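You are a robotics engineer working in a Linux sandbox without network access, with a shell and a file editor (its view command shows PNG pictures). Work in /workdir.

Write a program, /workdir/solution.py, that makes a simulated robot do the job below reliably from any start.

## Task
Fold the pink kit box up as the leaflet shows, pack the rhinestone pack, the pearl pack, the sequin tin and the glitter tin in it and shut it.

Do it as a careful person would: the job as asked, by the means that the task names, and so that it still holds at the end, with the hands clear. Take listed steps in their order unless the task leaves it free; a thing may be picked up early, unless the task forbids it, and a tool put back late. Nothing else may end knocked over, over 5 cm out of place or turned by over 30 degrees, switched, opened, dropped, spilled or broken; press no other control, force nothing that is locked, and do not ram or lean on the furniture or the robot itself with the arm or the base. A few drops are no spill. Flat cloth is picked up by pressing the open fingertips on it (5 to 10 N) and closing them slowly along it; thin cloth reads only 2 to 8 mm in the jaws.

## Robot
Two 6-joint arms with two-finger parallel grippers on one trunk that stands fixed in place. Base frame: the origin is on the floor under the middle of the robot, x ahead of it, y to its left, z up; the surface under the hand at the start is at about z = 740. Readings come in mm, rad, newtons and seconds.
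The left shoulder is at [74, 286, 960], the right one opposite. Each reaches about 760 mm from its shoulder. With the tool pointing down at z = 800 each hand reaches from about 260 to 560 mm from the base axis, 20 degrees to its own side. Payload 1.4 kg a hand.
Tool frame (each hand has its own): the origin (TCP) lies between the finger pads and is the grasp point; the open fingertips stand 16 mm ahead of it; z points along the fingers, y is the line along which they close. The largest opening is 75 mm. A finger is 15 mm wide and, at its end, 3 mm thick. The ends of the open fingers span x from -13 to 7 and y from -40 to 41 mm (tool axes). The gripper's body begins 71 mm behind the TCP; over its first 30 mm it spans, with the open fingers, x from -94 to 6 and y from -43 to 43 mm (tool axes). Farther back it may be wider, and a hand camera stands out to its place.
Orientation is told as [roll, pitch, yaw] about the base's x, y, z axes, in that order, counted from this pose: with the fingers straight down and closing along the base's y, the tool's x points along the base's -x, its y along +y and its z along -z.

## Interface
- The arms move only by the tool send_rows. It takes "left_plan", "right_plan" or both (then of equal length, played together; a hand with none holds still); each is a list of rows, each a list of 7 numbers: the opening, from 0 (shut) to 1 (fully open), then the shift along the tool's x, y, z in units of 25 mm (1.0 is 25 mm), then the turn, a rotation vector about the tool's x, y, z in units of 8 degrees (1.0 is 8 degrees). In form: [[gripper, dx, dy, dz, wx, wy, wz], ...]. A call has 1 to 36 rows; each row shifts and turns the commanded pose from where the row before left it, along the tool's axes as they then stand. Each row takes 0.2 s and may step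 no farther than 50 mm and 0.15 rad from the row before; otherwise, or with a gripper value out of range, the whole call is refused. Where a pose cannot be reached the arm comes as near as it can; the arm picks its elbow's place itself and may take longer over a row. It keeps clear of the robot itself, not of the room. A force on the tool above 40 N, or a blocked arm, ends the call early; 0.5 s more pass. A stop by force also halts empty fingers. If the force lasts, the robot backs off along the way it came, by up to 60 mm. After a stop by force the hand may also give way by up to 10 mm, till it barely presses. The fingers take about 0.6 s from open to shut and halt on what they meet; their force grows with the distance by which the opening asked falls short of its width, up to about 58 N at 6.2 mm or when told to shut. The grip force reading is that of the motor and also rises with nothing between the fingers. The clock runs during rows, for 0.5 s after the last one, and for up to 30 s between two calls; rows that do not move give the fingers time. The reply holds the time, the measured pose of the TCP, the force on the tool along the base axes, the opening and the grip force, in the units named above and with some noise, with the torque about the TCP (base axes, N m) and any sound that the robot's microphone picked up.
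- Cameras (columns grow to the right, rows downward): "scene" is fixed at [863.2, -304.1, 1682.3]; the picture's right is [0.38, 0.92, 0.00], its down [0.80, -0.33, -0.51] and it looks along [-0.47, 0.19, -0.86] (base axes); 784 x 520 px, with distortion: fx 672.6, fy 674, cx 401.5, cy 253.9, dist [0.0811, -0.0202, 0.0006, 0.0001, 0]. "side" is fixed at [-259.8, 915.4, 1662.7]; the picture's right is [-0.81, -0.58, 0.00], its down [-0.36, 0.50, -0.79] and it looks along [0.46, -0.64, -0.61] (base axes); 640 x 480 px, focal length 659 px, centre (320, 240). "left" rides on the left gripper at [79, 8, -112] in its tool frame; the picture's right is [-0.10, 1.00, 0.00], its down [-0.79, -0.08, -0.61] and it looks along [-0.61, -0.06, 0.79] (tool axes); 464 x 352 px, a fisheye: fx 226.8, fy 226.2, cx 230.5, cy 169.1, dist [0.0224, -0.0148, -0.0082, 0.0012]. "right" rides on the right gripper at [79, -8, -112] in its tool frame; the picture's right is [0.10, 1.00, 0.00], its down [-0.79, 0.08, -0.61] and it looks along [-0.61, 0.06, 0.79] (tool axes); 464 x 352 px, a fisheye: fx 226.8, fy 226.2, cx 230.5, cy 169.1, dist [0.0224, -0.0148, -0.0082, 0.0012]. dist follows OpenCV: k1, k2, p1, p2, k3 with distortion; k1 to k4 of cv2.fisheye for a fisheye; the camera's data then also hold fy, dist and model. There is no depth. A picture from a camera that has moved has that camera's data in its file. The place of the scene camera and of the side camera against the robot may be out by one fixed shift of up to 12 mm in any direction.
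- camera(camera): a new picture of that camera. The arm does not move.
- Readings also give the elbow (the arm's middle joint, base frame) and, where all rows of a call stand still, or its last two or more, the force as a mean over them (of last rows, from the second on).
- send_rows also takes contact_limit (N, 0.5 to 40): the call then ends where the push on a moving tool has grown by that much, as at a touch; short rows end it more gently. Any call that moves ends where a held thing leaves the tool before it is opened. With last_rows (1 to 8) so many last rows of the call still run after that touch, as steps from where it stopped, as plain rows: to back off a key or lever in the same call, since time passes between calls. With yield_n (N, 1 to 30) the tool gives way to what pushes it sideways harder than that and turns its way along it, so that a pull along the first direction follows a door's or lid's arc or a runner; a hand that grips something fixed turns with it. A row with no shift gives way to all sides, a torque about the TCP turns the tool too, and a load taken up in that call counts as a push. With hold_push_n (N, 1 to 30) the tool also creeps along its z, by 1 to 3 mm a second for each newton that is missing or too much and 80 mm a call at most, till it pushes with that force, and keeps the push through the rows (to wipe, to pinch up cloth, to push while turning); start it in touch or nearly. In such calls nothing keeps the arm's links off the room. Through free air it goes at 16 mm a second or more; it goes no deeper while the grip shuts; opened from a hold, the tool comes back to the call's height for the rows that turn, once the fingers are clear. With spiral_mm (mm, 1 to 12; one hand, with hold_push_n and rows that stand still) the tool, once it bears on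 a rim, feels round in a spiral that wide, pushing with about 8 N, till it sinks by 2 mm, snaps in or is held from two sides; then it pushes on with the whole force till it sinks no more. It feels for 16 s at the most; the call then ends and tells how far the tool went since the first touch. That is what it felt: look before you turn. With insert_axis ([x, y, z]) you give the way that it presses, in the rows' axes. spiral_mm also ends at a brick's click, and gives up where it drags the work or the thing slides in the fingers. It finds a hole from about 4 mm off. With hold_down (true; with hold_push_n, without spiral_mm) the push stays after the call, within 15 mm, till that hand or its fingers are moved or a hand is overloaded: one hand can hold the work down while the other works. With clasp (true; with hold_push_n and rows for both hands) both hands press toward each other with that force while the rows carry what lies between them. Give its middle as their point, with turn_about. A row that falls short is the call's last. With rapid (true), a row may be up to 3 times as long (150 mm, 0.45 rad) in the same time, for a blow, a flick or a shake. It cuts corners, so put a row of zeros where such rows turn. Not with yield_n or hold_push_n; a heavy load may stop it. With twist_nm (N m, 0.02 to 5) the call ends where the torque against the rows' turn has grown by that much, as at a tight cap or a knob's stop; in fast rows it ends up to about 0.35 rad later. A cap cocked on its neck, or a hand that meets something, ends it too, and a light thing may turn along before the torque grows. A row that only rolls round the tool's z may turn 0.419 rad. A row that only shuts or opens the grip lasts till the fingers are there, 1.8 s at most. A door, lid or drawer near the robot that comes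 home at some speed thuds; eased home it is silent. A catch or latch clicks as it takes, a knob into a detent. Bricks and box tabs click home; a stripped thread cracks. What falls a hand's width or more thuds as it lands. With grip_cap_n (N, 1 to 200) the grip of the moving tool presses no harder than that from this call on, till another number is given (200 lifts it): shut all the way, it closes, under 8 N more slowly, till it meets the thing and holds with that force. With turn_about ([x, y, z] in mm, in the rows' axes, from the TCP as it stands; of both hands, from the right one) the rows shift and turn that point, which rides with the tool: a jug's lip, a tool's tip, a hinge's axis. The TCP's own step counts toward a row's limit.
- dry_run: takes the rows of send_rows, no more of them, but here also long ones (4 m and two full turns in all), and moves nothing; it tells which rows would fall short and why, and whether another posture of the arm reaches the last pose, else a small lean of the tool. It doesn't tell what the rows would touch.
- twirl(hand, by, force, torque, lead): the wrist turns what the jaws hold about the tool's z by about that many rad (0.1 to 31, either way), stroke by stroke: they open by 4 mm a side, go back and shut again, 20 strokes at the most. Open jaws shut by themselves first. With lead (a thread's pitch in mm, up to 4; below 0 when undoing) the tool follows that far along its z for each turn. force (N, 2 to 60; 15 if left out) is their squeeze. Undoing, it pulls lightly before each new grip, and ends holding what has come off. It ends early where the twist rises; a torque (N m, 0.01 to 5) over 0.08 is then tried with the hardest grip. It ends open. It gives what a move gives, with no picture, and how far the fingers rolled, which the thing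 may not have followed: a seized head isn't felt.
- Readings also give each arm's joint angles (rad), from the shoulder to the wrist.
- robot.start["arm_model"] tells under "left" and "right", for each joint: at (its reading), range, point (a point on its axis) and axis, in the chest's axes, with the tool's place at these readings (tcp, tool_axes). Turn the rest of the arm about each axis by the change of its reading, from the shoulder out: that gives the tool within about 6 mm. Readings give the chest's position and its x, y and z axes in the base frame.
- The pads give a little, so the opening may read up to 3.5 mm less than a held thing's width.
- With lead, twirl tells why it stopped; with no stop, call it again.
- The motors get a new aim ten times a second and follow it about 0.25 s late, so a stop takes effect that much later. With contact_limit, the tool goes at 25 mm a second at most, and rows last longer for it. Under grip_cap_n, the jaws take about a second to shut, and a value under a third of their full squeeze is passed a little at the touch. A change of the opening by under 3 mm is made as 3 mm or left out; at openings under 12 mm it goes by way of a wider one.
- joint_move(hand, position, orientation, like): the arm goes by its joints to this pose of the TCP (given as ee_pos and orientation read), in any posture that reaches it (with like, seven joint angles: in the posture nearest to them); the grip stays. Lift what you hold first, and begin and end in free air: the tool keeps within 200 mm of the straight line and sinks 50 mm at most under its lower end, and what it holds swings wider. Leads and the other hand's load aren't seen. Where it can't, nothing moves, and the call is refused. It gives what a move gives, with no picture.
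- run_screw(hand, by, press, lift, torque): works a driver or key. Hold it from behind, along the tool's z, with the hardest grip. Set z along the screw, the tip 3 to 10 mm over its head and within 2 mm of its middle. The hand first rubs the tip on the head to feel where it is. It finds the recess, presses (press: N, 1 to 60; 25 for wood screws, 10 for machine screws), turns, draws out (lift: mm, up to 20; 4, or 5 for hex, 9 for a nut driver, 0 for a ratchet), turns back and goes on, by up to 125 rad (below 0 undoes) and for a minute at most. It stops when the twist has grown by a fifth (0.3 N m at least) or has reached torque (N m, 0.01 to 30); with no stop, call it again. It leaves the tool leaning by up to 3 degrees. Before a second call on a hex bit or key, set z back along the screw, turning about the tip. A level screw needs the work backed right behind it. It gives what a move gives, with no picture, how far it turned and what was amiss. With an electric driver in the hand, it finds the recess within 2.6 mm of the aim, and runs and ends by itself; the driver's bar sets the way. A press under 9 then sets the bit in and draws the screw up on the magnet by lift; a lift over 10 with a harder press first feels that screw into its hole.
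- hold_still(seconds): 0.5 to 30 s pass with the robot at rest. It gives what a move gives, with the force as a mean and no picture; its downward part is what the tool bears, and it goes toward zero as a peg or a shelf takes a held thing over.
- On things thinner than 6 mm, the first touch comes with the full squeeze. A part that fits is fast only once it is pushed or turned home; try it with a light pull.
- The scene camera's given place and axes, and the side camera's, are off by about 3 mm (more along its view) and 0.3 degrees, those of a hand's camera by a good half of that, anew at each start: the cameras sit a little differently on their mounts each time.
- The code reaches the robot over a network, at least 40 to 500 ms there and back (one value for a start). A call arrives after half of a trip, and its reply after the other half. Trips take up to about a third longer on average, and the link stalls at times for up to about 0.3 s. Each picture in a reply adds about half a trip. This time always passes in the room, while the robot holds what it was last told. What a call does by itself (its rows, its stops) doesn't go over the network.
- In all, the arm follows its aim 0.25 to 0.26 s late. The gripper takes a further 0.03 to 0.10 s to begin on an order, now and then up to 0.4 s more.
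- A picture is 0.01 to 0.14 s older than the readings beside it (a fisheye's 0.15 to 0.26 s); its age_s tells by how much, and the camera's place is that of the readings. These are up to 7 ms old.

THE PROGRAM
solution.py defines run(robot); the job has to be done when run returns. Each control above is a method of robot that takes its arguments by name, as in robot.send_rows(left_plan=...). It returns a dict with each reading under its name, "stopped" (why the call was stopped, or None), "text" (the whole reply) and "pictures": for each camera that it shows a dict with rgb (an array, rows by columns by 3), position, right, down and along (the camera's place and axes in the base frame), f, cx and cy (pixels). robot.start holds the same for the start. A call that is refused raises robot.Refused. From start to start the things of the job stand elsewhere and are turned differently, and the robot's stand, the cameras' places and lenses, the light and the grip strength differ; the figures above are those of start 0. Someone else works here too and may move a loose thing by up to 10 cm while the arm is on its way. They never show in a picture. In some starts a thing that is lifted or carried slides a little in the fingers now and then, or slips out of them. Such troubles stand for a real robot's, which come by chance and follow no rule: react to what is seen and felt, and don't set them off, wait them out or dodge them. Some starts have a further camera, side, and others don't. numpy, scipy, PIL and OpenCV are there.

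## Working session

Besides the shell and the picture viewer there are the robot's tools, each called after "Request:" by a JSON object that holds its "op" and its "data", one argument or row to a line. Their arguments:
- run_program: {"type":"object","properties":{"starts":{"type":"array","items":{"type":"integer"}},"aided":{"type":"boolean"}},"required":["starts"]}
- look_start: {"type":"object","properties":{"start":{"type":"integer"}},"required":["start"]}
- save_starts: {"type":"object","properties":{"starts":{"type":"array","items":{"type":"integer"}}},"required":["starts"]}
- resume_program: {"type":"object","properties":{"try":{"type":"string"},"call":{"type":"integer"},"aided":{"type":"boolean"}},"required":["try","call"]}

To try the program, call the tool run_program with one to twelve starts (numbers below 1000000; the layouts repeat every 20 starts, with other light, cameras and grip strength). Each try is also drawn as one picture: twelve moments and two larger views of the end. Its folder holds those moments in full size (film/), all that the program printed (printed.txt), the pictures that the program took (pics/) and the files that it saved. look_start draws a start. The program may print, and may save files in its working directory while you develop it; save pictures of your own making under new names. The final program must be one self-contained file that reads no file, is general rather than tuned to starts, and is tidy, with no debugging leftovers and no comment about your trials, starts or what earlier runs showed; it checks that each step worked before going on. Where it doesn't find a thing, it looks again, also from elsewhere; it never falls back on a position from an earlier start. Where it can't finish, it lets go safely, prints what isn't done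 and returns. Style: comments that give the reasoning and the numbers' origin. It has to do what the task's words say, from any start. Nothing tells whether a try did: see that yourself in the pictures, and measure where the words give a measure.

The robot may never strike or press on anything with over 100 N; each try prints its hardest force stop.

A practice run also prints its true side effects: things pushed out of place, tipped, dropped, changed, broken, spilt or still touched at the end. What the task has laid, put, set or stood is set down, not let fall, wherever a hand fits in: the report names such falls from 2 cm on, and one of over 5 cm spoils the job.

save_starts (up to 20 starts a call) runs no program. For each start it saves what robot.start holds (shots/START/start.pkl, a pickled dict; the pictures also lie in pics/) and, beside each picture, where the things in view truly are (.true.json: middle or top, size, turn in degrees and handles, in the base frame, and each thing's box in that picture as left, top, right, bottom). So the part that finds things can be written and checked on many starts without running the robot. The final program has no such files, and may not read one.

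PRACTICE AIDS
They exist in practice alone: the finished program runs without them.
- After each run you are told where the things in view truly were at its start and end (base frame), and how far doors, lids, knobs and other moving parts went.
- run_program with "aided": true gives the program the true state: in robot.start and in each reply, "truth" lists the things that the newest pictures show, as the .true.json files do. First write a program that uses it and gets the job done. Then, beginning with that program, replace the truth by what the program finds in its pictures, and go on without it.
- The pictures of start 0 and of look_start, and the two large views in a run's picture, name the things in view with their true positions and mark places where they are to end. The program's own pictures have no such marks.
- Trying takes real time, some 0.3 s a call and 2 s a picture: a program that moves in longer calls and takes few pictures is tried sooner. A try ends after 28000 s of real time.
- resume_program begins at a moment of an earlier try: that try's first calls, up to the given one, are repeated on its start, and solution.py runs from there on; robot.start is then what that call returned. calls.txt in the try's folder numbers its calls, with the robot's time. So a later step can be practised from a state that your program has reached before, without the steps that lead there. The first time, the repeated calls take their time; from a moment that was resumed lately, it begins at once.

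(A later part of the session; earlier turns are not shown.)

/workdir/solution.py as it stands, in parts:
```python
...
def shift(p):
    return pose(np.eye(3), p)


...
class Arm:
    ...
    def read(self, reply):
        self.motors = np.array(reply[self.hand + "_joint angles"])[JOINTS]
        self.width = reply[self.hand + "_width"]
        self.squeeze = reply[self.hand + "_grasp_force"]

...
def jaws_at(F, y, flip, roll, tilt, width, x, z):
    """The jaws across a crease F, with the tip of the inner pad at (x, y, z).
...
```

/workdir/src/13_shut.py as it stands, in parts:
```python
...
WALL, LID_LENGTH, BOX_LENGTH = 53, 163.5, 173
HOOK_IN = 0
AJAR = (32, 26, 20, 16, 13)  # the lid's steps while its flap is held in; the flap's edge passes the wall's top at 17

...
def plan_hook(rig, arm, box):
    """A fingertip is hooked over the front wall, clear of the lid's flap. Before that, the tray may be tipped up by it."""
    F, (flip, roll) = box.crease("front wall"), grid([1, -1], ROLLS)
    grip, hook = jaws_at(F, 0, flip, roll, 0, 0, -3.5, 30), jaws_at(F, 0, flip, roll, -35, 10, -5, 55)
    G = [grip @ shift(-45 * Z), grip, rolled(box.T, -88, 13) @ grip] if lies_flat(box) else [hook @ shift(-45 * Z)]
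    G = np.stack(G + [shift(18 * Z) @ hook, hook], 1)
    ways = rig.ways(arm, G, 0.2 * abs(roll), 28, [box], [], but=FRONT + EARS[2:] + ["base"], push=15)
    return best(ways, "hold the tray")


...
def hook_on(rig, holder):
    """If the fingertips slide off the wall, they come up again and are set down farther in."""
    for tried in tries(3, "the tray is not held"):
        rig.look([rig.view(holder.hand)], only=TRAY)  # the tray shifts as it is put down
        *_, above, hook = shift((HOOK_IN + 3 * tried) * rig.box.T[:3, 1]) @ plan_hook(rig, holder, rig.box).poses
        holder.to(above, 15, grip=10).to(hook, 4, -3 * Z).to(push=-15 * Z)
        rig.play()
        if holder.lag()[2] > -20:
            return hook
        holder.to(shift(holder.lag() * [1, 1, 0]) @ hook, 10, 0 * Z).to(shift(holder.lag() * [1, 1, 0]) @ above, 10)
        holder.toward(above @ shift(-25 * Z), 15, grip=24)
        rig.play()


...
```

```bash
cd /workdir && python - <<'E'
import re
p='src/13_shut.py'
s=open(p).read()
s=s.replace("HOOK_IN = 0\n","")
s=s.replace("shift((HOOK_IN + 3 * tried) * rig.box.T[:3, 1])","shift(2 * tried * rig.box.T[:3, 1])")
s=s.replace("jaws_at(F, 0, flip, roll, -35, 10, -5, 55)","jaws_at(F, 0, flip, roll, -35, 10, -7, 55)")
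open(p,'w').write(s)
E
grep -n "def jaws_at" -A16 src/*.py; grep -n "def crease" -A10 src/04_box.py; ./mk.sh final; python -m py_compile solution.py && wc solution.py; cat mk.sh; python -m pyflakes solution.py 2>&1 | head
```

```text
src/09_drag.py:7:def jaws_at(F, y, flip, roll, tilt, width, x, z):
src/09_drag.py-8-    """The jaws across a crease F, with the tip of the inner pad at (x, y, z).
src/09_drag.py-9-
src/09_drag.py-10-    Tilt leans the fingers to point outward, roll leans them along the crease, flip turns the hand round."""
src/09_drag.py-11-    y, flip, roll, tilt, width, x, z = np.broadcast_arrays(y, flip, roll, tilt, width, x, z)
src/09_drag.py-12-    upright = lean(90 * flip)
src/09_drag.py-13-    R = spin(1, -np.radians(tilt)) @ spin(0, np.radians(roll)) @ upright
src/09_drag.py-14-    corner = np.where(roll == 0, -2.5, np.where(roll * flip < 0, 5, -10))  # the lowest place on the fingertip's end
src/09_drag.py-15-    tip = np.stack([corner, -np.sign(upright[..., 0, 1]) * width / 2, 16 + 0 * corner], -1)
src/09_drag.py-16-    return F @ pose(R, np.stack([x, y, z], -1) - (R @ tip[..., None])[..., 0])
src/09_drag.py-17-
src/09_drag.py-18-
src/09_drag.py-19-def side_grips(rig, arm, box, name, then, places, height=18):
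src/09_drag.py-20-    """Ways to take a side by its faces, and then to give the box each of these motions and the side each angle."""
src/09_drag.py-21-    F = box.crease(name)
src/09_drag.py-22-    v, flip, roll = grid(places, [1, -1], ROLLS)
src/09_drag.py-23-    upright = jaws_at(F, v * np.sign(F[:3, 1] @ box.T[:3, 1]), flip, roll, 0, 0, 0, height)
57:    def crease(self, name):
58-        """A frame on the crease: x toward the panel where it lies unfolded, z the way that it folds."""
59-        return self.frames()[PANELS[name][0]] @ CREASES[name]
60-
61-    def outlines(self):
62-        """The corners of each panel."""
63-        return {name: app(T, np.pad(PANELS[name][3], ((0, 0), (0, 1)))) for name, T in self.frames().items()}
64-
65-    def room(self, middles, radii, but=()):
66-        """How far these balls stay from the card."""
67-        least = np.full(middles.shape[:-2], np.inf)
  2266  15794 116373 solution.py
#!/bin/bash
# usage: mk.sh [extra.py|-] [checkpoint.pkl ...] ; UNTIL='step name' ; mk.sh final -> clean program
cat src/*.py > final.py
if [ "$1" = final ]; then cp final.py solution.py; else
cat final.py devw.py > solution.py
[ -n "$1" -a "$1" != - ] && cat $1 >> solution.py
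shift
if [ -n "$1" ]; then echo "CK=[" >> solution.py; for c in "$@"; do echo "'$(base64 -w0 $c)'," >> solution.py; done; echo "]" >> solution.py; fi
[ -n "$UNTIL" ] && echo "UNTIL='$UNTIL'" >> solution.py
fi
python3 -m py_compile solution.py
python3.13: No module named pyflakes
```

```bash
cd /workdir && cp -r src src_089
```

```text
(no output)
```

Request:
{"op": "run_program", "data": {
  "starts": [100,101,102,103,104,105,106,107,108,109,110,111],
  "aided": false
}}

```text
start 100: the program ran to its end; ended at 2053 s after 1019 calls; force stops 0; side effects: none; picture: runs/089_start100/film.png
truly, at the start (base frame, mm): pink kit box middle [410.0, 119.0, 750.0], turned 3.0 degrees; rhinestone pack middle [325.0, -286.0, 758.0], turned 16.0 degrees; pink kit box inside top [410.0, 121.0, 752.0], turned 3.0 degrees; pearl pack middle [462.0, -312.0, 758.0], turned 48.0 degrees; sequin tin middle [332.0, -145.0, 758.0], turned 22.0 degrees; glitter tin middle [333.0, -395.0, 755.0], turned -139.0 degrees; pink kit box left front ear middle [308.0, 1.0, 750.0], turned to -0.0 degrees (shut 90.0, open 0.0); pink kit box left side middle [302.0, 113.0, 750.0], turned to -0.0 degrees (shut 90.0, open 0.0); teal project board middle [375.0, 58.0, 744.0], turned -89.0 degrees; pink kit box front wall middle [416.0, 6.0, 750.0], turned to -0.0 degrees (shut 90.0, open 0.0); pink kit box wall top middle [418.0, -24.0, 750.0], turned to 0.0 degrees (shut 90.0, open 0.0); pink kit box inner wall middle [419.0, -53.0, 750.0], turned to 0.0 degrees (shut 90.0, open 0.0); pink kit box left back ear middle [297.0, 226.0, 750.0], turned to 0.0 degrees (shut 90.0, open 0.0); pink kit box back wall middle [404.0, 232.0, 750.0], turned to -0.0 degrees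 (shut 90.0, open 0.0); pink kit box right front ear middle [524.0, 12.0, 750.0], turned to -0.0 degrees (shut 90.0, open 0.0); pink kit box right side middle [518.0, 125.0, 750.0], turned to 0.0 degrees (shut 90.0, open 0.0)
truly, at the end (base frame, mm): pink kit box middle [374.0, 74.0, 750.0], turned 3.0 degrees; pink t-shirt middle [437.0, 640.0, 762.0], its own corners (two of the hem, then the upper outer ends) [[386.0, 617.0, 743.0], [441.0, 646.0, 742.0], [469.0, 578.0, 741.0], [393.0, 755.0, 741.0]], the middle of its top edge [482.0, 675.0, 742.0], 22% lying open; pink kit box left back ear middle [317.0, 155.0, 777.0], turned to 89.7 degrees (shut 90.0, open 0.0); pink kit box back wall middle [369.0, 162.0, 777.0], turned to 87.8 degrees (shut 90.0, open 0.0); pink kit box right back ear middle [421.0, 161.0, 777.0], turned to 89.5 degrees (shut 90.0, open 0.0); pink kit box lid middle [373.0, 82.0, 800.0], turned to 94.6 degrees (shut 90.0, open 0.0); pink kit box left lid wing middle [296.0, 75.0, 779.0], turned to 88.9 degrees (shut 90.0, open 0.0); pink kit box left side middle [292.0, 70.0, 777.0], turned to 89.7 degrees (shut 90.0, open 0.0); pink kit box wall top middle [378.0, -9.0, 804.0], turned to 79.4 degrees (shut 90.0, open 0.0); pink kit box front wall middle [379.0, -12.0, 777.0], turned to 89.6 degrees (shut 90.0, open 0.0); pink kit box right lid wing middle [450.0, 83.0, 779.0], turned to 91.0 degrees (shut 90.0, open 0.0); pink kit box lid flap middle [378.0, -1.0, 775.0], turned to 85.2 degrees (shut 90.0, open 0.0); pink kit box right side middle [455.0, 79.0, 777.0], turned to 89.7 degrees (shut 90.0, open 0.0); teal project board middle [375.0, 58.0, 744.0], turned -89.0 degrees
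truly, parts that move: pink kit box left front ear turns from 90 (shut) to 0 (open) degrees: -0 at the start, -13.4 to 155.4 on the way, 89.6 at the end; pink kit box left side turns from 90 (shut) to 0 (open) degrees: -0 at the start, -0 to 141.1 on the way, 89.7 at the end; pink kit box front wall turns from 90 (shut) to 0 (open) degrees: -0 at the start, -0 to 90.6 on the way, 89.6 at the end; pink kit box wall top turns from 90 (shut) to 0 (open) degrees: 0 at the start, -0.3 to 93.8 on the way, 79.4 at the end; pink kit box inner wall turns from 90 (shut) to 0 (open) degrees: 0 at the start, 0 to 111.1 on the way, 99.7 at the end; pink kit box left back ear turns from 90 (shut) to 0 (open) degrees: 0 at the start, -13.3 to 157.7 on the way, 89.7 at the end; pink kit box back wall turns from 90 (shut) to 0 (open) degrees: -0 at the start, -2 to 90.5 on the way, 87.8 at the end; pink kit box right front ear turns from 90 (shut) to 0 (open) degrees: -0 at the start, -23.7 to 156.1 on the way, 89.6 at the end
Done: finding the blank
Done: making room
Done: the sides
Done: the ears
Done: the front wall
Done: the inner wall
Done: the lid flap
Done: the left lid wing
Done: the right lid wing
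Done: packing the rhinestone pack
Done: packing the pearl pack
Done: packing the sequin tin
Done: packing the glitter tin
Done: shutting the lid

start 101: the program ran to its end; ended at 2110 s after 1031 calls; force stops 1, the hardest at 40 N; side effects: none; picture: runs/089_start101/film.png
truly, at the start (base frame, mm): pink kit box middle [434.0, 218.0, 750.0], turned -1.0 degrees; rhinestone pack middle [310.0, -183.0, 758.0], turned 163.0 degrees; pink kit box inside top [434.0, 220.0, 752.0], turned -1.0 degrees; pearl pack middle [413.0, -173.0, 758.0], turned 26.0 degrees; sequin tin middle [552.0, -69.0, 758.0], turned 44.0 degrees; glitter tin middle [405.0, -14.0, 758.0], turned -172.0 degrees; pink kit box left side middle [326.0, 220.0, 750.0], turned to -0.0 degrees (shut 90.0, open 0.0); pink kit box left front ear middle [324.0, 107.0, 750.0], turned to -0.0 degrees (shut 90.0, open 0.0); pink kit box inner wall middle [431.0, 45.0, 750.0], turned to -0.0 degrees (shut 90.0, open 0.0); pink kit box left back ear middle [328.0, 333.0, 750.0], turned to 0.0 degrees (shut 90.0, open 0.0); pink kit box front wall middle [432.0, 105.0, 750.0], turned to -0.0 degrees (shut 90.0, open 0.0); teal project board middle [434.0, 220.0, 744.0], turned -91.0 degrees; pink kit box wall top middle [432.0, 75.0, 750.0], turned to -0.0 degrees (shut 90.0, open 0.0); pink kit box back wall middle [436.0, 331.0, 750.0], turned to -0.0 degrees (shut 90.0, open 0.0); pink kit box right side middle [542.0, 216.0, 750.0], turned to -0.0 degrees (shut 90.0, open 0.0); pink kit box right front ear middle [540.0, 103.0, 750.0], turned to -0.0 degrees (shut 90.0, open 0.0)
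truly, at the end (base frame, mm): pink kit box middle [356.0, 128.0, 750.0], turned 8.0 degrees; rhinestone pack middle [310.0, -183.0, 758.0], turned 163.0 degrees; pink kit box inside top [356.0, 129.0, 752.0], turned 8.0 degrees; pearl pack middle [413.0, -173.0, 758.0], turned 26.0 degrees; sequin tin middle [552.0, -69.0, 758.0], turned 44.0 degrees; glitter tin middle [405.0, -14.0, 758.0], turned -172.0 degrees; pink kit box lid flap middle [312.0, 449.0, 751.0], turned to 0.0 degrees (shut 90.0, open 0.0); pink kit box lid middle [326.0, 347.0, 751.0], turned to -0.0 degrees (shut 90.0, open 0.0); pink kit box left lid wing middle [229.0, 337.0, 751.0], turned to 0.1 degrees (shut 90.0, open 0.0); pink kit box right lid wing middle [422.0, 364.0, 751.0], turned to 1.2 degrees (shut 90.0, open 0.0); pink kit box back wall middle [341.0, 240.0, 751.0], turned to 0.0 degrees (shut 90.0, open 0.0); pink kit box left back ear middle [289.0, 203.0, 781.0], turned to 89.7 degrees (shut 90.0, open 0.0); pink kit box right back ear middle [398.0, 218.0, 779.0], turned to 88.5 degrees (shut 90.0, open 0.0); teal project board middle [434.0, 219.0, 744.0], turned -91.0 degrees; pink kit box left side middle [272.0, 116.0, 777.0], turned to 82.0 degrees (shut 90.0, open 0.0); pink kit box right side middle [439.0, 139.0, 777.0], turned to 85.8 degrees (shut 90.0, open 0.0)
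truly, parts that move: pink kit box left side turns from 90 (shut) to 0 (open) degrees: -0 at the start, -0 to 137.8 on the way, 82 at the end; pink kit box left front ear turns from 90 (shut) to 0 (open) degrees: -0 at the start, -6.6 to 155.3 on the way, 92 at the end; pink kit box inner wall turns from 90 (shut) to 0 (open) degrees: -0 at the start, -0 to 124.8 on the way, 73.5 at the end; pink kit box left back ear turns from 90 (shut) to 0 (open) degrees: 0 at the start, -6.6 to 160.1 on the way, 89.7 at the end; pink kit box front wall turns from 90 (shut) to 0 (open) degrees: -0 at the start, -0 to 91.1 on the way, 42.3 at the end; pink kit box wall top turns from 90 (shut) to 0 (open) degrees: -0 at the start, -12.4 to 60.7 on the way, 34.3 at the end; pink kit box back wall turns from 90 (shut) to 0 (open) degrees: -0 at the start, -4.8 to 2.1 on the way, 0 at the end; pink kit box right side turns from 90 (shut) to 0 (open) degrees: -0 at the start, -0 to 143.6 on the way, 85.8 at the end
Done: finding the blank
Done: making room
Done: the sides
Done: the ears
Done: the front wall
Gave up: the front wall does not lock. Not done: the inner wall, the lid flap, the left lid wing, the right lid wing, packing the rhinestone pack, packing the pearl pack, packing the sequin tin, packing the glitter tin, shutting the lid.

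start 102: the program ran to its end; ended at 2231 s after 1164 calls; force stops 0; side effects: none; picture: runs/089_start102/film.png
truly, at the start (base frame, mm): pink kit box middle [435.0, 95.0, 750.0], turned 1.0 degrees; rhinestone pack middle [433.0, -180.0, 758.0], turned 103.0 degrees; pink kit box inside top [435.0, 97.0, 752.0], turned 1.0 degrees; pearl pack middle [596.0, -248.0, 758.0], turned 6.0 degrees; sequin tin middle [570.0, -108.0, 758.0], turned 125.0 degrees; glitter tin middle [520.0, -332.0, 758.0], turned 0.0 degrees; pink kit box left side middle [327.0, 94.0, 750.0], turned to -0.0 degrees (shut 90.0, open 0.0); pink kit box inner wall middle [437.0, -77.0, 750.0], turned to -0.0 degrees (shut 90.0, open 0.0); pink kit box left back ear middle [326.0, 207.0, 750.0], turned to 0.0 degrees (shut 90.0, open 0.0); pink kit box left front ear middle [328.0, -19.0, 750.0], turned to -0.0 degrees (shut 90.0, open 0.0); pink kit box wall top middle [437.0, -48.0, 750.0], turned to -0.0 degrees (shut 90.0, open 0.0); teal project board middle [435.0, 97.0, 744.0], turned -89.0 degrees; pink kit box front wall middle [436.0, -18.0, 750.0], turned to -0.0 degrees (shut 90.0, open 0.0); pink kit box back wall middle [434.0, 208.0, 750.0], turned to -0.0 degrees (shut 90.0, open 0.0); pink kit box left lid wing middle [335.0, 319.0, 750.0], turned to 0.0 degrees (shut 90.0, open 0.0); pink kit box right front ear middle [544.0, -16.0, 750.0], turned to -0.0 degrees (shut 90.0, open 0.0)
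truly, at the end (base frame, mm): pink kit box middle [353.0, 54.0, 750.0], turned 4.0 degrees; pink kit box inside top [353.0, 55.0, 752.0], turned 4.0 degrees; pink kit box back wall middle [347.0, 141.0, 777.0], turned to 87.7 degrees (shut 90.0, open 0.0); pink kit box right back ear middle [399.0, 141.0, 777.0], turned to 89.5 degrees (shut 90.0, open 0.0); pink t-shirt middle [487.0, 690.0, 762.0], its own corners (two of the hem, then the upper outer ends) [[436.0, 667.0, 743.0], [491.0, 696.0, 742.0], [519.0, 628.0, 741.0], [443.0, 805.0, 741.0]], the middle of its top edge [532.0, 725.0, 742.0], 22% lying open; pink kit box wall top middle [359.0, -30.0, 804.0], turned to 77.9 degrees (shut 90.0, open 0.0); pink kit box front wall middle [360.0, -33.0, 777.0], turned to 89.6 degrees (shut 90.0, open 0.0); pink kit box inner wall middle [359.0, -26.0, 779.0], turned to 101.2 degrees (shut 90.0, open 0.0); pink kit box lid middle [353.0, 61.0, 800.0], turned to 94.6 degrees (shut 90.0, open 0.0); pink kit box lid flap middle [359.0, -21.0, 775.0], turned to 85.2 degrees (shut 90.0, open 0.0); pink kit box left lid wing middle [276.0, 52.0, 779.0], turned to 90.4 degrees (shut 90.0, open 0.0); teal project board middle [435.0, 96.0, 744.0], turned -89.0 degrees; pink kit box left side middle [272.0, 47.0, 777.0], turned to 89.7 degrees (shut 90.0, open 0.0); pink kit box right lid wing middle [429.0, 64.0, 779.0], turned to 91.9 degrees (shut 90.0, open 0.0); pink kit box right side middle [435.0, 60.0, 777.0], turned to 89.7 degrees (shut 90.0, open 0.0)
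truly, parts that move: pink kit box left side turns from 90 (shut) to 0 (open) degrees: -0 at the start, -0 to 137.5 on the way, 89.7 at the end; pink kit box inner wall turns from 90 (shut) to 0 (open) degrees: -0 at the start, -0 to 109.7 on the way, 101.2 at the end; pink kit box left back ear turns from 90 (shut) to 0 (open) degrees: 0 at the start, -5.8 to 148.3 on the way, 89.5 at the end; pink kit box left front ear turns from 90 (shut) to 0 (open) degrees: -0 at the start, -5.8 to 151.4 on the way, 89.6 at the end; pink kit box wall top turns from 90 (shut) to 0 (open) degrees: -0 at the start, -0.3 to 91 on the way, 77.9 at the end; pink kit box front wall turns from 90 (shut) to 0 (open) degrees: -0 at the start, -0.1 to 90.9 on the way, 89.6 at the end; pink kit box back wall turns from 90 (shut) to 0 (open) degrees: -0 at the start, -0.6 to 90.5 on the way, 87.7 at the end; pink kit box left lid wing turns from 90 (shut) to 0 (open) degrees: 0 at the start, 0 to 152.3 on the way, 90.4 at the end
Done: finding the blank
Done: making room
letting go: the left arm does not reach [409. 130. 775.]
letting go: the left arm does not reach [443. 125. 774.]
letting go: the left arm does not reach [475. 136. 774.]
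Done: the sides
Done: the ears
Done: the front wall
Done: the inner wall
letting go: stopped in row 4 (left hand): the held thing left the tool; the commanded pose is now the measured one
Done: the lid flap
Done: the left lid wing
Done: the right lid wing
Done: packing the rhinestone pack
Done: packing the pearl pack
Done: packing the sequin tin
Done: packing the glitter tin
Done: shutting the lid

start 103: the program ran to its end; ended at 4099 s after 1749 calls; force stops 1, the hardest at 40 N; side effects: none; picture: runs/089_start103/film.png
truly, at the start (base frame, mm): pink kit box middle [329.0, 206.0, 750.0], turned 1.0 degrees; rhinestone pack middle [293.0, -128.0, 758.0], turned 169.0 degrees; pink kit box inside top [329.0, 208.0, 752.0], turned 1.0 degrees; pearl pack middle [479.0, -104.0, 758.0], turned -178.0 degrees; sequin tin middle [368.0, -45.0, 758.0], turned -78.0 degrees; glitter tin middle [402.0, -238.0, 756.0], turned 10.0 degrees; pink kit box front wall middle [330.0, 93.0, 750.0], turned to -0.0 degrees (shut 90.0, open 0.0); pink kit box wall top middle [330.0, 63.0, 750.0], turned to 0.0 degrees (shut 90.0, open 0.0); pink kit box inner wall middle [331.0, 34.0, 750.0], turned to 0.0 degrees (shut 90.0, open 0.0); pink kit box left front ear middle [222.0, 92.0, 750.0], turned to -0.0 degrees (shut 90.0, open 0.0); teal project board middle [329.0, 208.0, 744.0], turned -89.0 degrees; pink kit box right front ear middle [438.0, 95.0, 750.0], turned to -0.0 degrees (shut 90.0, open 0.0); pink kit box left side middle [221.0, 205.0, 750.0], turned to -0.0 degrees (shut 90.0, open 0.0); pink kit box right side middle [437.0, 208.0, 750.0], turned to -0.0 degrees (shut 90.0, open 0.0); pink kit box back wall middle [327.0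, 320.0, 750.0], turned to -0.0 degrees (shut 90.0, open 0.0); pink kit box left back ear middle [219.0, 318.0, 750.0], turned to 0.0 degrees (shut 90.0, open 0.0)
truly, at the end (base frame, mm): pink kit box middle [413.0, 42.0, 750.0], turned -4.0 degrees; rhinestone pack middle [447.0, 79.0, 761.0], turned 177.0 degrees; pink kit box inside top [413.0, 44.0, 752.0], turned -4.0 degrees; pearl pack middle [377.0, 20.0, 761.0], turned 176.0 degrees; sequin tin middle [385.0, 86.0, 761.0], turned -82.0 degrees; glitter tin middle [441.0, 4.0, 761.0], turned -173.0 degrees; teal project board middle [329.0, 207.0, 744.0], turned -89.0 degrees; pink kit box left lid wing middle [340.0, 120.0, 867.0], turned to 87.9 degrees (shut 90.0, open 0.0); pink kit box lid middle [419.0, 135.0, 870.0], turned to 55.8 degrees (shut 90.0, open 0.0); pink kit box left back ear middle [366.0, 130.0, 777.0], turned to 88.8 degrees (shut 90.0, open 0.0); pink kit box back wall middle [420.0, 145.0, 772.0], turned to 52.6 degrees (shut 90.0, open 0.0); pink kit box lid flap middle [417.0, 96.0, 964.0], turned to 20.9 degrees (shut 90.0, open 0.0); pink kit box wall top middle [407.0, -41.0, 804.0], turned to 87.5 degrees (shut 90.0, open 0.0); pink kit box left front ear middle [355.0, -37.0, 777.0], turned to 89.6 degrees (shut 90.0, open 0.0); pink kit box front wall middle [407.0, -44.0, 777.0], turned to 89.5 degrees (shut 90.0, open 0.0); pink kit box right lid wing middle [495.0, 109.0, 867.0], turned to 87.9 degrees (shut 90.0, open 0.0)
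truly, parts that move: pink kit box front wall turns from 90 (shut) to 0 (open) degrees: -0 at the start, -0 to 90.6 on the way, 89.5 at the end; pink kit box wall top turns from 90 (shut) to 0 (open) degrees: 0 at the start, -0.4 to 96.5 on the way, 87.5 at the end; pink kit box inner wall turns from 90 (shut) to 0 (open) degrees: 0 at the start, 0 to 111.1 on the way, 91.7 at the end; pink kit box left front ear turns from 90 (shut) to 0 (open) degrees: -0 at the start, -12.3 to 156.5 on the way, 89.6 at the end; pink kit box right front ear turns from 90 (shut) to 0 (open) degrees: -0 at the start, -27.8 to 154.5 on the way, 89.6 at the end; pink kit box left side turns from 90 (shut) to 0 (open) degrees: -0 at the start, -0 to 140.6 on the way, 89.1 at the end; pink kit box right side turns from 90 (shut) to 0 (open) degrees: -0 at the start, -0 to 148.3 on the way, 89.1 at the end; pink kit box back wall turns from 90 (shut) to 0 (open) degrees: -0 at the start, -0.7 to 90.6 on the way, 52.6 at the end
Done: finding the blank
Done: making room
Done: the sides
Done: the ears
Done: the front wall
Done: the inner wall
Done: the lid flap
Done: the left lid wing
Done: the right lid wing
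Done: packing the rhinestone pack
Done: packing the pearl pack
Done: packing the sequin tin
Done: packing the glitter tin
letting go: the lid's flap does not go in
letting go: the lid's flap does not go in
letting go: the lid's flap does not go in
letting go: the lid's flap does not go in
letting go: the lid's flap does not go in
letting go: the lid's flap does not go in
letting go: the lid's flap does not go in
Gave up: the lid does not stay shut. Not done: shutting the lid.

start 104: the program did not end by itself; ended at 10 s after 6 calls; force stops 0; side effects: none; picture: runs/089_start104/film.png
truly, at the start (base frame, mm): pink kit box middle [312.0, 225.0, 750.0], turned 45.0 degrees; rhinestone pack middle [590.0, 157.0, 758.0], turned -46.0 degrees; pink kit box inside top [311.0, 226.0, 752.0], turned 45.0 degrees; pearl pack middle [670.0, 80.0, 758.0], turned -162.0 degrees; sequin tin middle [559.0, -159.0, 756.0], turned 76.0 degrees; glitter tin middle [682.0, -35.0, 756.0], turned -134.0 degrees; teal project board middle [311.0, 226.0, 744.0], turned -45.0 degrees; pink kit box front wall middle [392.0, 145.0, 750.0], turned to -0.0 degrees (shut 90.0, open 0.0); pink kit box right side middle [389.0, 302.0, 750.0], turned to -0.0 degrees (shut 90.0, open 0.0); pink kit box left side middle [236.0, 149.0, 750.0], turned to -0.0 degrees (shut 90.0, open 0.0); pink kit box wall top middle [414.0, 124.0, 750.0], turned to -0.0 degrees (shut 90.0, open 0.0); pink kit box back wall middle [232.0, 305.0, 750.0], turned to -0.0 degrees (shut 90.0, open 0.0); pink kit box right front ear middle [468.0, 222.0, 750.0], turned to -0.0 degrees (shut 90.0, open 0.0); pink kit box left front ear middle [316.0, 69.0, 750.0], turned to -0.0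 degrees (shut 90.0, open 0.0); pink kit box inner wall middle [434.0, 103.0, 750.0], turned to -0.0 degrees (shut 90.0, open 0.0); pink kit box right back ear middle [309.0, 381.0, 750.0], turned to 0.0 degrees (shut 90.0, open 0.0)
truly, at the end (base frame, mm): pink kit box middle [312.0, 225.0, 750.0], turned 45.0 degrees; rhinestone pack middle [590.0, 157.0, 758.0], turned -46.0 degrees; pink kit box inside top [311.0, 226.0, 752.0], turned 45.0 degrees; pearl pack middle [670.0, 80.0, 758.0], turned -162.0 degrees; sequin tin middle [559.0, -159.0, 756.0], turned 76.0 degrees; glitter tin middle [682.0, -35.0, 756.0], turned -134.0 degrees; pink kit box right back ear middle [309.0, 381.0, 750.0], turned to 0.0 degrees (shut 90.0, open 0.0); pink kit box right lid wing middle [222.0, 453.0, 750.0], turned to 0.0 degrees (shut 90.0, open 0.0); pink kit box back wall middle [232.0, 305.0, 750.0], turned to -0.0 degrees (shut 90.0, open 0.0); pink kit box right side middle [389.0, 302.0, 750.0], turned to -0.0 degrees (shut 90.0, open 0.0); pink kit box lid middle [156.0, 382.0, 750.0], turned to 0.0 degrees (shut 90.0, open 0.0); teal project board middle [311.0, 226.0, 744.0], turned -45.0 degrees; pink kit box lid flap middle [83.0, 455.0, 750.0], turned to 0.0 degrees (shut 90.0, open 0.0); pink kit box left back ear middle [156.0, 228.0, 750.0], turned to 0.0 degrees (shut 90.0, open 0.0); pink kit box right front ear middle [468.0, 222.0, 750.0], turned to -0.0 degrees (shut 90.0, open 0.0); kit box leaflet middle [606.0, 459.0, 873.0], turned -56.0 degrees
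truly, parts that move: pink kit box front wall turns from 90 (shut) to 0 (open) degrees: -0 at the start, -0 to -0 on the way, -0 at the end; pink kit box right side turns from 90 (shut) to 0 (open) degrees: -0 at the start, -0 to -0 on the way, -0 at the end; pink kit box left side turns from 90 (shut) to 0 (open) degrees: -0 at the start, -0 to -0 on the way, -0 at the end; pink kit box wall top turns from 90 (shut) to 0 (open) degrees: -0 at the start, -0 to -0 on the way, -0 at the end; pink kit box back wall turns from 90 (shut) to 0 (open) degrees: -0 at the start, -0 to -0 on the way, -0 at the end; pink kit box right front ear turns from 90 (shut) to 0 (open) degrees: -0 at the start, -0 to -0 on the way, -0 at the end; pink kit box left front ear turns from 90 (shut) to 0 (open) degrees: -0 at the start, -0 to -0 on the way, -0 at the end; pink kit box inner wall turns from 90 (shut) to 0 (open) degrees: -0 at the start, -0 to -0 on the way, -0 at the end

start 105: the program ran to its end; ended at 2073 s after 1083 calls; force stops 0; side effects: none; picture: runs/089_start105/film.png
truly, at the start (base frame, mm): pink kit box middle [430.0, 196.0, 750.0], turned 0.0 degrees; rhinestone pack middle [417.0, -246.0, 757.0], turned -126.0 degrees; pink kit box inside top [430.0, 198.0, 752.0], turned 0.0 degrees; pearl pack middle [565.0, -83.0, 758.0], turned 139.0 degrees; sequin tin middle [501.0, -235.0, 758.0], turned 134.0 degrees; glitter tin middle [291.0, -110.0, 758.0], turned 102.0 degrees; pink kit box left front ear middle [322.0, 83.0, 750.0], turned to -0.0 degrees (shut 90.0, open 0.0); pink kit box front wall middle [430.0, 83.0, 750.0], turned to -0.0 degrees (shut 90.0, open 0.0); pink kit box wall top middle [430.0, 53.0, 750.0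], turned to -0.0 degrees (shut 90.0, open 0.0); pink kit box left side middle [321.0, 196.0, 750.0], turned to -0.0 degrees (shut 90.0, open 0.0); pink kit box inner wall middle [430.0, 24.0, 750.0], turned to 0.0 degrees (shut 90.0, open 0.0); teal project board middle [430.0, 198.0, 744.0], turned -90.0 degrees; pink kit box right front ear middle [538.0, 84.0, 750.0], turned to -0.0 degrees (shut 90.0, open 0.0); pink kit box left back ear middle [321.0, 308.0, 750.0], turned to 0.0 degrees (shut 90.0, open 0.0); pink kit box right side middle [538.0, 197.0, 750.0], turned to -0.0 degrees (shut 90.0, open 0.0); pink kit box back wall middle [429.0, 310.0, 750.0], turned to -0.0 degrees (shut 90.0, open 0.0)
truly, at the end (base frame, mm): pink kit box middle [370.0, 43.0, 750.0], turned 2.0 degrees; rhinestone pack middle [336.0, 12.0, 761.0], turned 2.0 degrees; pink kit box inside top [370.0, 45.0, 752.0], turned 2.0 degrees; pearl pack middle [396.0, 78.0, 761.0], turned -178.0 degrees; sequin tin middle [398.0, 15.0, 761.0], turned -43.0 degrees; glitter tin middle [335.0, 82.0, 761.0], turned 14.0 degrees; teal project board middle [429.0, 198.0, 744.0], turned -90.0 degrees; pink kit box left back ear middle [315.0, 125.0, 777.0], turned to 89.5 degrees (shut 90.0, open 0.0); pink kit box back wall middle [367.0, 131.0, 777.0], turned to 87.7 degrees (shut 90.0, open 0.0); pink kit box right back ear middle [420.0, 128.0, 777.0], turned to 89.5 degrees (shut 90.0, open 0.0); pink kit box wall top middle [372.0, -40.0, 804.0], turned to 86.6 degrees (shut 90.0, open 0.0); pink kit box left front ear middle [320.0, -41.0, 777.0], turned to 89.6 degrees (shut 90.0, open 0.0); pink kit box front wall middle [372.0, -43.0, 777.0], turned to 89.5 degrees (shut 90.0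, open 0.0); pink kit box inner wall middle [372.0, -37.0, 778.0], turned to 93.4 degrees (shut 90.0, open 0.0); pink kit box lid flap middle [372.0, -32.0, 775.0], turned to 84.3 degrees (shut 90.0, open 0.0); pink kit box lid middle [370.0, 50.0, 800.0], turned to 94.6 degrees (shut 90.0, open 0.0)
truly, parts that move: pink kit box left front ear turns from 90 (shut) to 0 (open) degrees: -0 at the start, -9.8 to 159.5 on the way, 89.6 at the end; pink kit box front wall turns from 90 (shut) to 0 (open) degrees: -0 at the start, -0.2 to 90.8 on the way, 89.5 at the end; pink kit box wall top turns from 90 (shut) to 0 (open) degrees: -0 at the start, -0.4 to 94.8 on the way, 86.6 at the end; pink kit box left side turns from 90 (shut) to 0 (open) degrees: -0 at the start, -0 to 139.4 on the way, 89.7 at the end; pink kit box inner wall turns from 90 (shut) to 0 (open) degrees: 0 at the start, 0 to 108.3 on the way, 93.4 at the end; pink kit box right front ear turns from 90 (shut) to 0 (open) degrees: -0 at the start, -21.4 to 154.6 on the way, 89.6 at the end; pink kit box left back ear turns from 90 (shut) to 0 (open) degrees: 0 at the start, -9.8 to 159.7 on the way, 89.5 at the end; pink kit box right side turns from 90 (shut) to 0 (open) degrees: -0 at the start, -0 to 143.9 on the way, 89.7 at the end
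Done: finding the blank
Done: making room
Done: the sides
Done: the ears
Done: the front wall
Done: the inner wall
Done: the lid flap
Done: the left lid wing
Done: the right lid wing
Done: packing the rhinestone pack
Done: packing the pearl pack
Done: packing the sequin tin
Done: packing the glitter tin
Done: shutting the lid

start 106: the program ran to its end; ended at 2068 s after 1046 calls; force stops 0; side effects: none; picture: runs/089_start106/film.png
truly, at the start (base frame, mm): pink kit box middle [440.0, 167.0, 750.0], turned 0.0 degrees; rhinestone pack middle [596.0, -144.0, 758.0], turned 93.0 degrees; pink kit box inside top [440.0, 168.0, 752.0], turned 0.0 degrees; pearl pack middle [475.0, -93.0, 758.0], turned -92.0 degrees; sequin tin middle [582.0, -37.0, 758.0], turned -108.0 degrees; glitter tin middle [300.0, -36.0, 758.0], turned -17.0 degrees; pink kit box left side middle [331.0, 166.0, 750.0], turned to -0.0 degrees (shut 90.0, open 0.0); pink kit box left front ear middle [333.0, 53.0, 750.0], turned to -0.0 degrees (shut 90.0, open 0.0); pink kit box left back ear middle [331.0, 278.0, 750.0], turned to 0.0 degrees (shut 90.0, open 0.0); teal project board middle [440.0, 168.0, 744.0], turned -90.0 degrees; pink kit box front wall middle [441.0, 53.0, 750.0], turned to -0.0 degrees (shut 90.0, open 0.0); pink kit box inner wall middle [441.0, -6.0, 750.0], turned to -0.0 degrees (shut 90.0, open 0.0); pink kit box back wall middle [439.0, 280.0, 750.0], turned to -0.0 degrees (shut 90.0, open 0.0); pink kit box wall top middle [441.0, 24.0, 750.0], turned to -0.0 degrees (shut 90.0, open 0.0); pink kit box left lid wing middle [340.0, 391.0, 750.0], turned to 0.0 degrees (shut 90.0, open 0.0); pink kit box right side middle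 [548.0, 168.0, 750.0], turned to -0.0 degrees (shut 90.0, open 0.0)
truly, at the end (base frame, mm): pink kit box middle [358.0, 71.0, 750.0], turned 3.0 degrees; rhinestone pack middle [384.0, 112.0, 761.0], turned -177.0 degrees; pink kit box inside top [358.0, 73.0, 752.0], turned 3.0 degrees; pearl pack middle [325.0, 41.0, 761.0], turned 3.0 degrees; sequin tin middle [388.0, 43.0, 761.0], turned -14.0 degrees; glitter tin middle [321.0, 110.0, 761.0], turned -13.0 degrees; pink kit box back wall middle [353.0, 159.0, 777.0], turned to 87.8 degrees (shut 90.0, open 0.0); pink kit box left back ear middle [301.0, 152.0, 777.0], turned to 89.7 degrees (shut 90.0, open 0.0); pink kit box right back ear middle [406.0, 158.0, 777.0], turned to 89.6 degrees (shut 90.0, open 0.0); teal project board middle [440.0, 168.0, 744.0], turned -89.0 degrees; pink kit box wall top middle [362.0, -12.0, 804.0], turned to 79.1 degrees (shut 90.0, open 0.0); pink kit box lid middle [358.0, 78.0, 800.0], turned to 94.5 degrees (shut 90.0, open 0.0); pink kit box left front ear middle [310.0, -15.0, 777.0], turned to 89.6 degrees (shut 90.0, open 0.0); pink kit box front wall middle [363.0, -15.0, 777.0], turned to 89.6 degrees (shut 90.0, open 0.0); pink kit box left lid wing middle [280.0, 72.0, 779.0], turned to 88.1 degrees (shut 90.0, open 0.0); pink kit box inner wall middle [362.0, -8.0, 779.0], turned to 100.0 degrees (shut 90.0, open 0.0)
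truly, parts that move: pink kit box left side turns from 90 (shut) to 0 (open) degrees: -0 at the start, -0 to 139 on the way, 89.7 at the end; pink kit box left front ear turns from 90 (shut) to 0 (open) degrees: -0 at the start, -9.1 to 160.4 on the way, 89.6 at the end; pink kit box left back ear turns from 90 (shut) to 0 (open) degrees: 0 at the start, -9 to 163.6 on the way, 89.7 at the end; pink kit box front wall turns from 90 (shut) to 0 (open) degrees: -0 at the start, -0.3 to 91 on the way, 89.6 at the end; pink kit box inner wall turns from 90 (shut) to 0 (open) degrees: -0 at the start, -0 to 110.8 on the way, 100 at the end; pink kit box back wall turns from 90 (shut) to 0 (open) degrees: -0 at the start, -4.2 to 90.6 on the way, 87.8 at the end; pink kit box wall top turns from 90 (shut) to 0 (open) degrees: -0 at the start, -0.5 to 90.3 on the way, 79.1 at the end; pink kit box left lid wing turns from 90 (shut) to 0 (open) degrees: 0 at the start, 0 to 146.9 on the way, 88.1 at the end
Done: finding the blank
Done: making room
Done: the sides
Done: the ears
Done: the front wall
Done: the inner wall
Done: the lid flap
Done: the left lid wing
Done: the right lid wing
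Done: packing the rhinestone pack
Done: packing the pearl pack
Done: packing the sequin tin
Done: packing the glitter tin
Done: shutting the lid

start 107: the program ran to its end; ended at 2344 s after 1180 calls; force stops 0; side effects: none; picture: runs/089_start107/film.png
truly, at the start (base frame, mm): pink kit box middle [339.0, 39.0, 750.0], turned 0.0 degrees; rhinestone pack middle [278.0, -278.0, 758.0], turned -155.0 degrees; pink kit box inside top [339.0, 41.0, 752.0], turned 0.0 degrees; pearl pack middle [355.0, -290.0, 758.0], turned 149.0 degrees; sequin tin middle [456.0, -175.0, 758.0], turned 76.0 degrees; glitter tin middle [327.0, -390.0, 758.0], turned -168.0 degrees; pink kit box left side middle [231.0, 39.0, 750.0], turned to -0.0 degrees (shut 90.0, open 0.0); teal project board middle [339.0, 41.0, 744.0], turned -90.0 degrees; pink kit box left front ear middle [231.0, -74.0, 750.0], turned to -0.0 degrees (shut 90.0, open 0.0); pink kit box front wall middle [339.0, -74.0, 750.0], turned to -0.0 degrees (shut 90.0, open 0.0); pink kit box left back ear middle [231.0, 151.0, 750.0], turned to 0.0 degrees (shut 90.0, open 0.0); pink kit box wall top middle [340.0, -104.0, 750.0], turned to -0.0 degrees (shut 90.0, open 0.0); pink kit box back wall middle [339.0, 152.0, 750.0], turned to -0.0 degrees (shut 90.0, open 0.0); pink kit box inner wall middle [340.0, -134.0, 750.0], turned to -0.0 degrees (shut 90.0, open 0.0); pink kit box right side middle [447.0, 39.0, 750.0], turned to -0.0 degrees (shut 90.0, open 0.0); pink kit box right front ear middle [447.0, -73.0, 750.0], turned to -0.0 degrees (shut 90.0, open 0.0)
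truly, at the end (base frame, mm): pink kit box middle [354.0, 52.0, 750.0], turned 6.0 degrees; pink kit box inside top [354.0, 54.0, 752.0], turned 6.0 degrees; pink kit box back wall middle [346.0, 139.0, 777.0], turned to 87.8 degrees (shut 90.0, open 0.0); pink kit box right back ear middle [398.0, 140.0, 777.0], turned to 89.6 degrees (shut 90.0, open 0.0); pink kit box wall top middle [362.0, -31.0, 804.0], turned to 84.3 degrees (shut 90.0, open 0.0); pink kit box lid middle [353.0, 59.0, 800.0], turned to 94.6 degrees (shut 90.0, open 0.0); pink kit box front wall middle [362.0, -34.0, 777.0], turned to 89.5 degrees (shut 90.0, open 0.0); pink kit box inner wall middle [362.0, -27.0, 778.0], turned to 94.9 degrees (shut 90.0, open 0.0); pink kit box lid flap middle [361.0, -23.0, 775.0], turned to 85.2 degrees (shut 90.0, open 0.0); pink kit box left lid wing middle [277.0, 49.0, 779.0], turned to 89.5 degrees (shut 90.0, open 0.0); pink kit box left side middle [273.0, 44.0, 777.0], turned to 89.7 degrees (shut 90.0, open 0.0); pink kit box right lid wing middle [430.0, 64.0, 779.0], turned to 91.0 degrees (shut 90.0, open 0.0); pink kit box right side middle [435.0, 60.0, 777.0], turned to 89.7 degrees (shut 90.0, open 0.0); teal project board middle [339.0, 41.0, 744.0], turned -90.0 degrees
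truly, parts that move: pink kit box left side turns from 90 (shut) to 0 (open) degrees: -0 at the start, -0 to 140.9 on the way, 89.7 at the end; pink kit box left front ear turns from 90 (shut) to 0 (open) degrees: -0 at the start, -13 to 155.9 on the way, 89.6 at the end; pink kit box front wall turns from 90 (shut) to 0 (open) degrees: -0 at the start, -0 to 90.7 on the way, 89.5 at the end; pink kit box left back ear turns from 90 (shut) to 0 (open) degrees: 0 at the start, -12.9 to 158.4 on the way, 89.7 at the end; pink kit box wall top turns from 90 (shut) to 0 (open) degrees: -0 at the start, -0.4 to 95.1 on the way, 84.3 at the end; pink kit box back wall turns from 90 (shut) to 0 (open) degrees: -0 at the start, -1.9 to 90.5 on the way, 87.8 at the end; pink kit box inner wall turns from 90 (shut) to 0 (open) degrees: -0 at the start, -0 to 109.6 on the way, 94.9 at the end; pink kit box right side turns from 90 (shut) to 0 (open) degrees: -0 at the start, -0 to 143.6 on the way, 89.7 at the end
Done: finding the blank
Done: making room
letting go: stopped in row 4 (left hand): the held thing left the tool; the commanded pose is now the measured one
Done: the sides
Done: the ears
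Done: the front wall
Done: the inner wall
letting go: stopped in row 1 (left hand): the held thing left the tool; the commanded pose is now the measured one
Done: the lid flap
Done: the left lid wing
Done: the right lid wing
Done: packing the rhinestone pack
Done: packing the pearl pack
Done: packing the sequin tin
Done: packing the glitter tin
Done: shutting the lid

start 108: the program did not end by itself; ended at 0 s after 0 calls; force stops 0; side effects: none; picture: runs/089_start108/film.png
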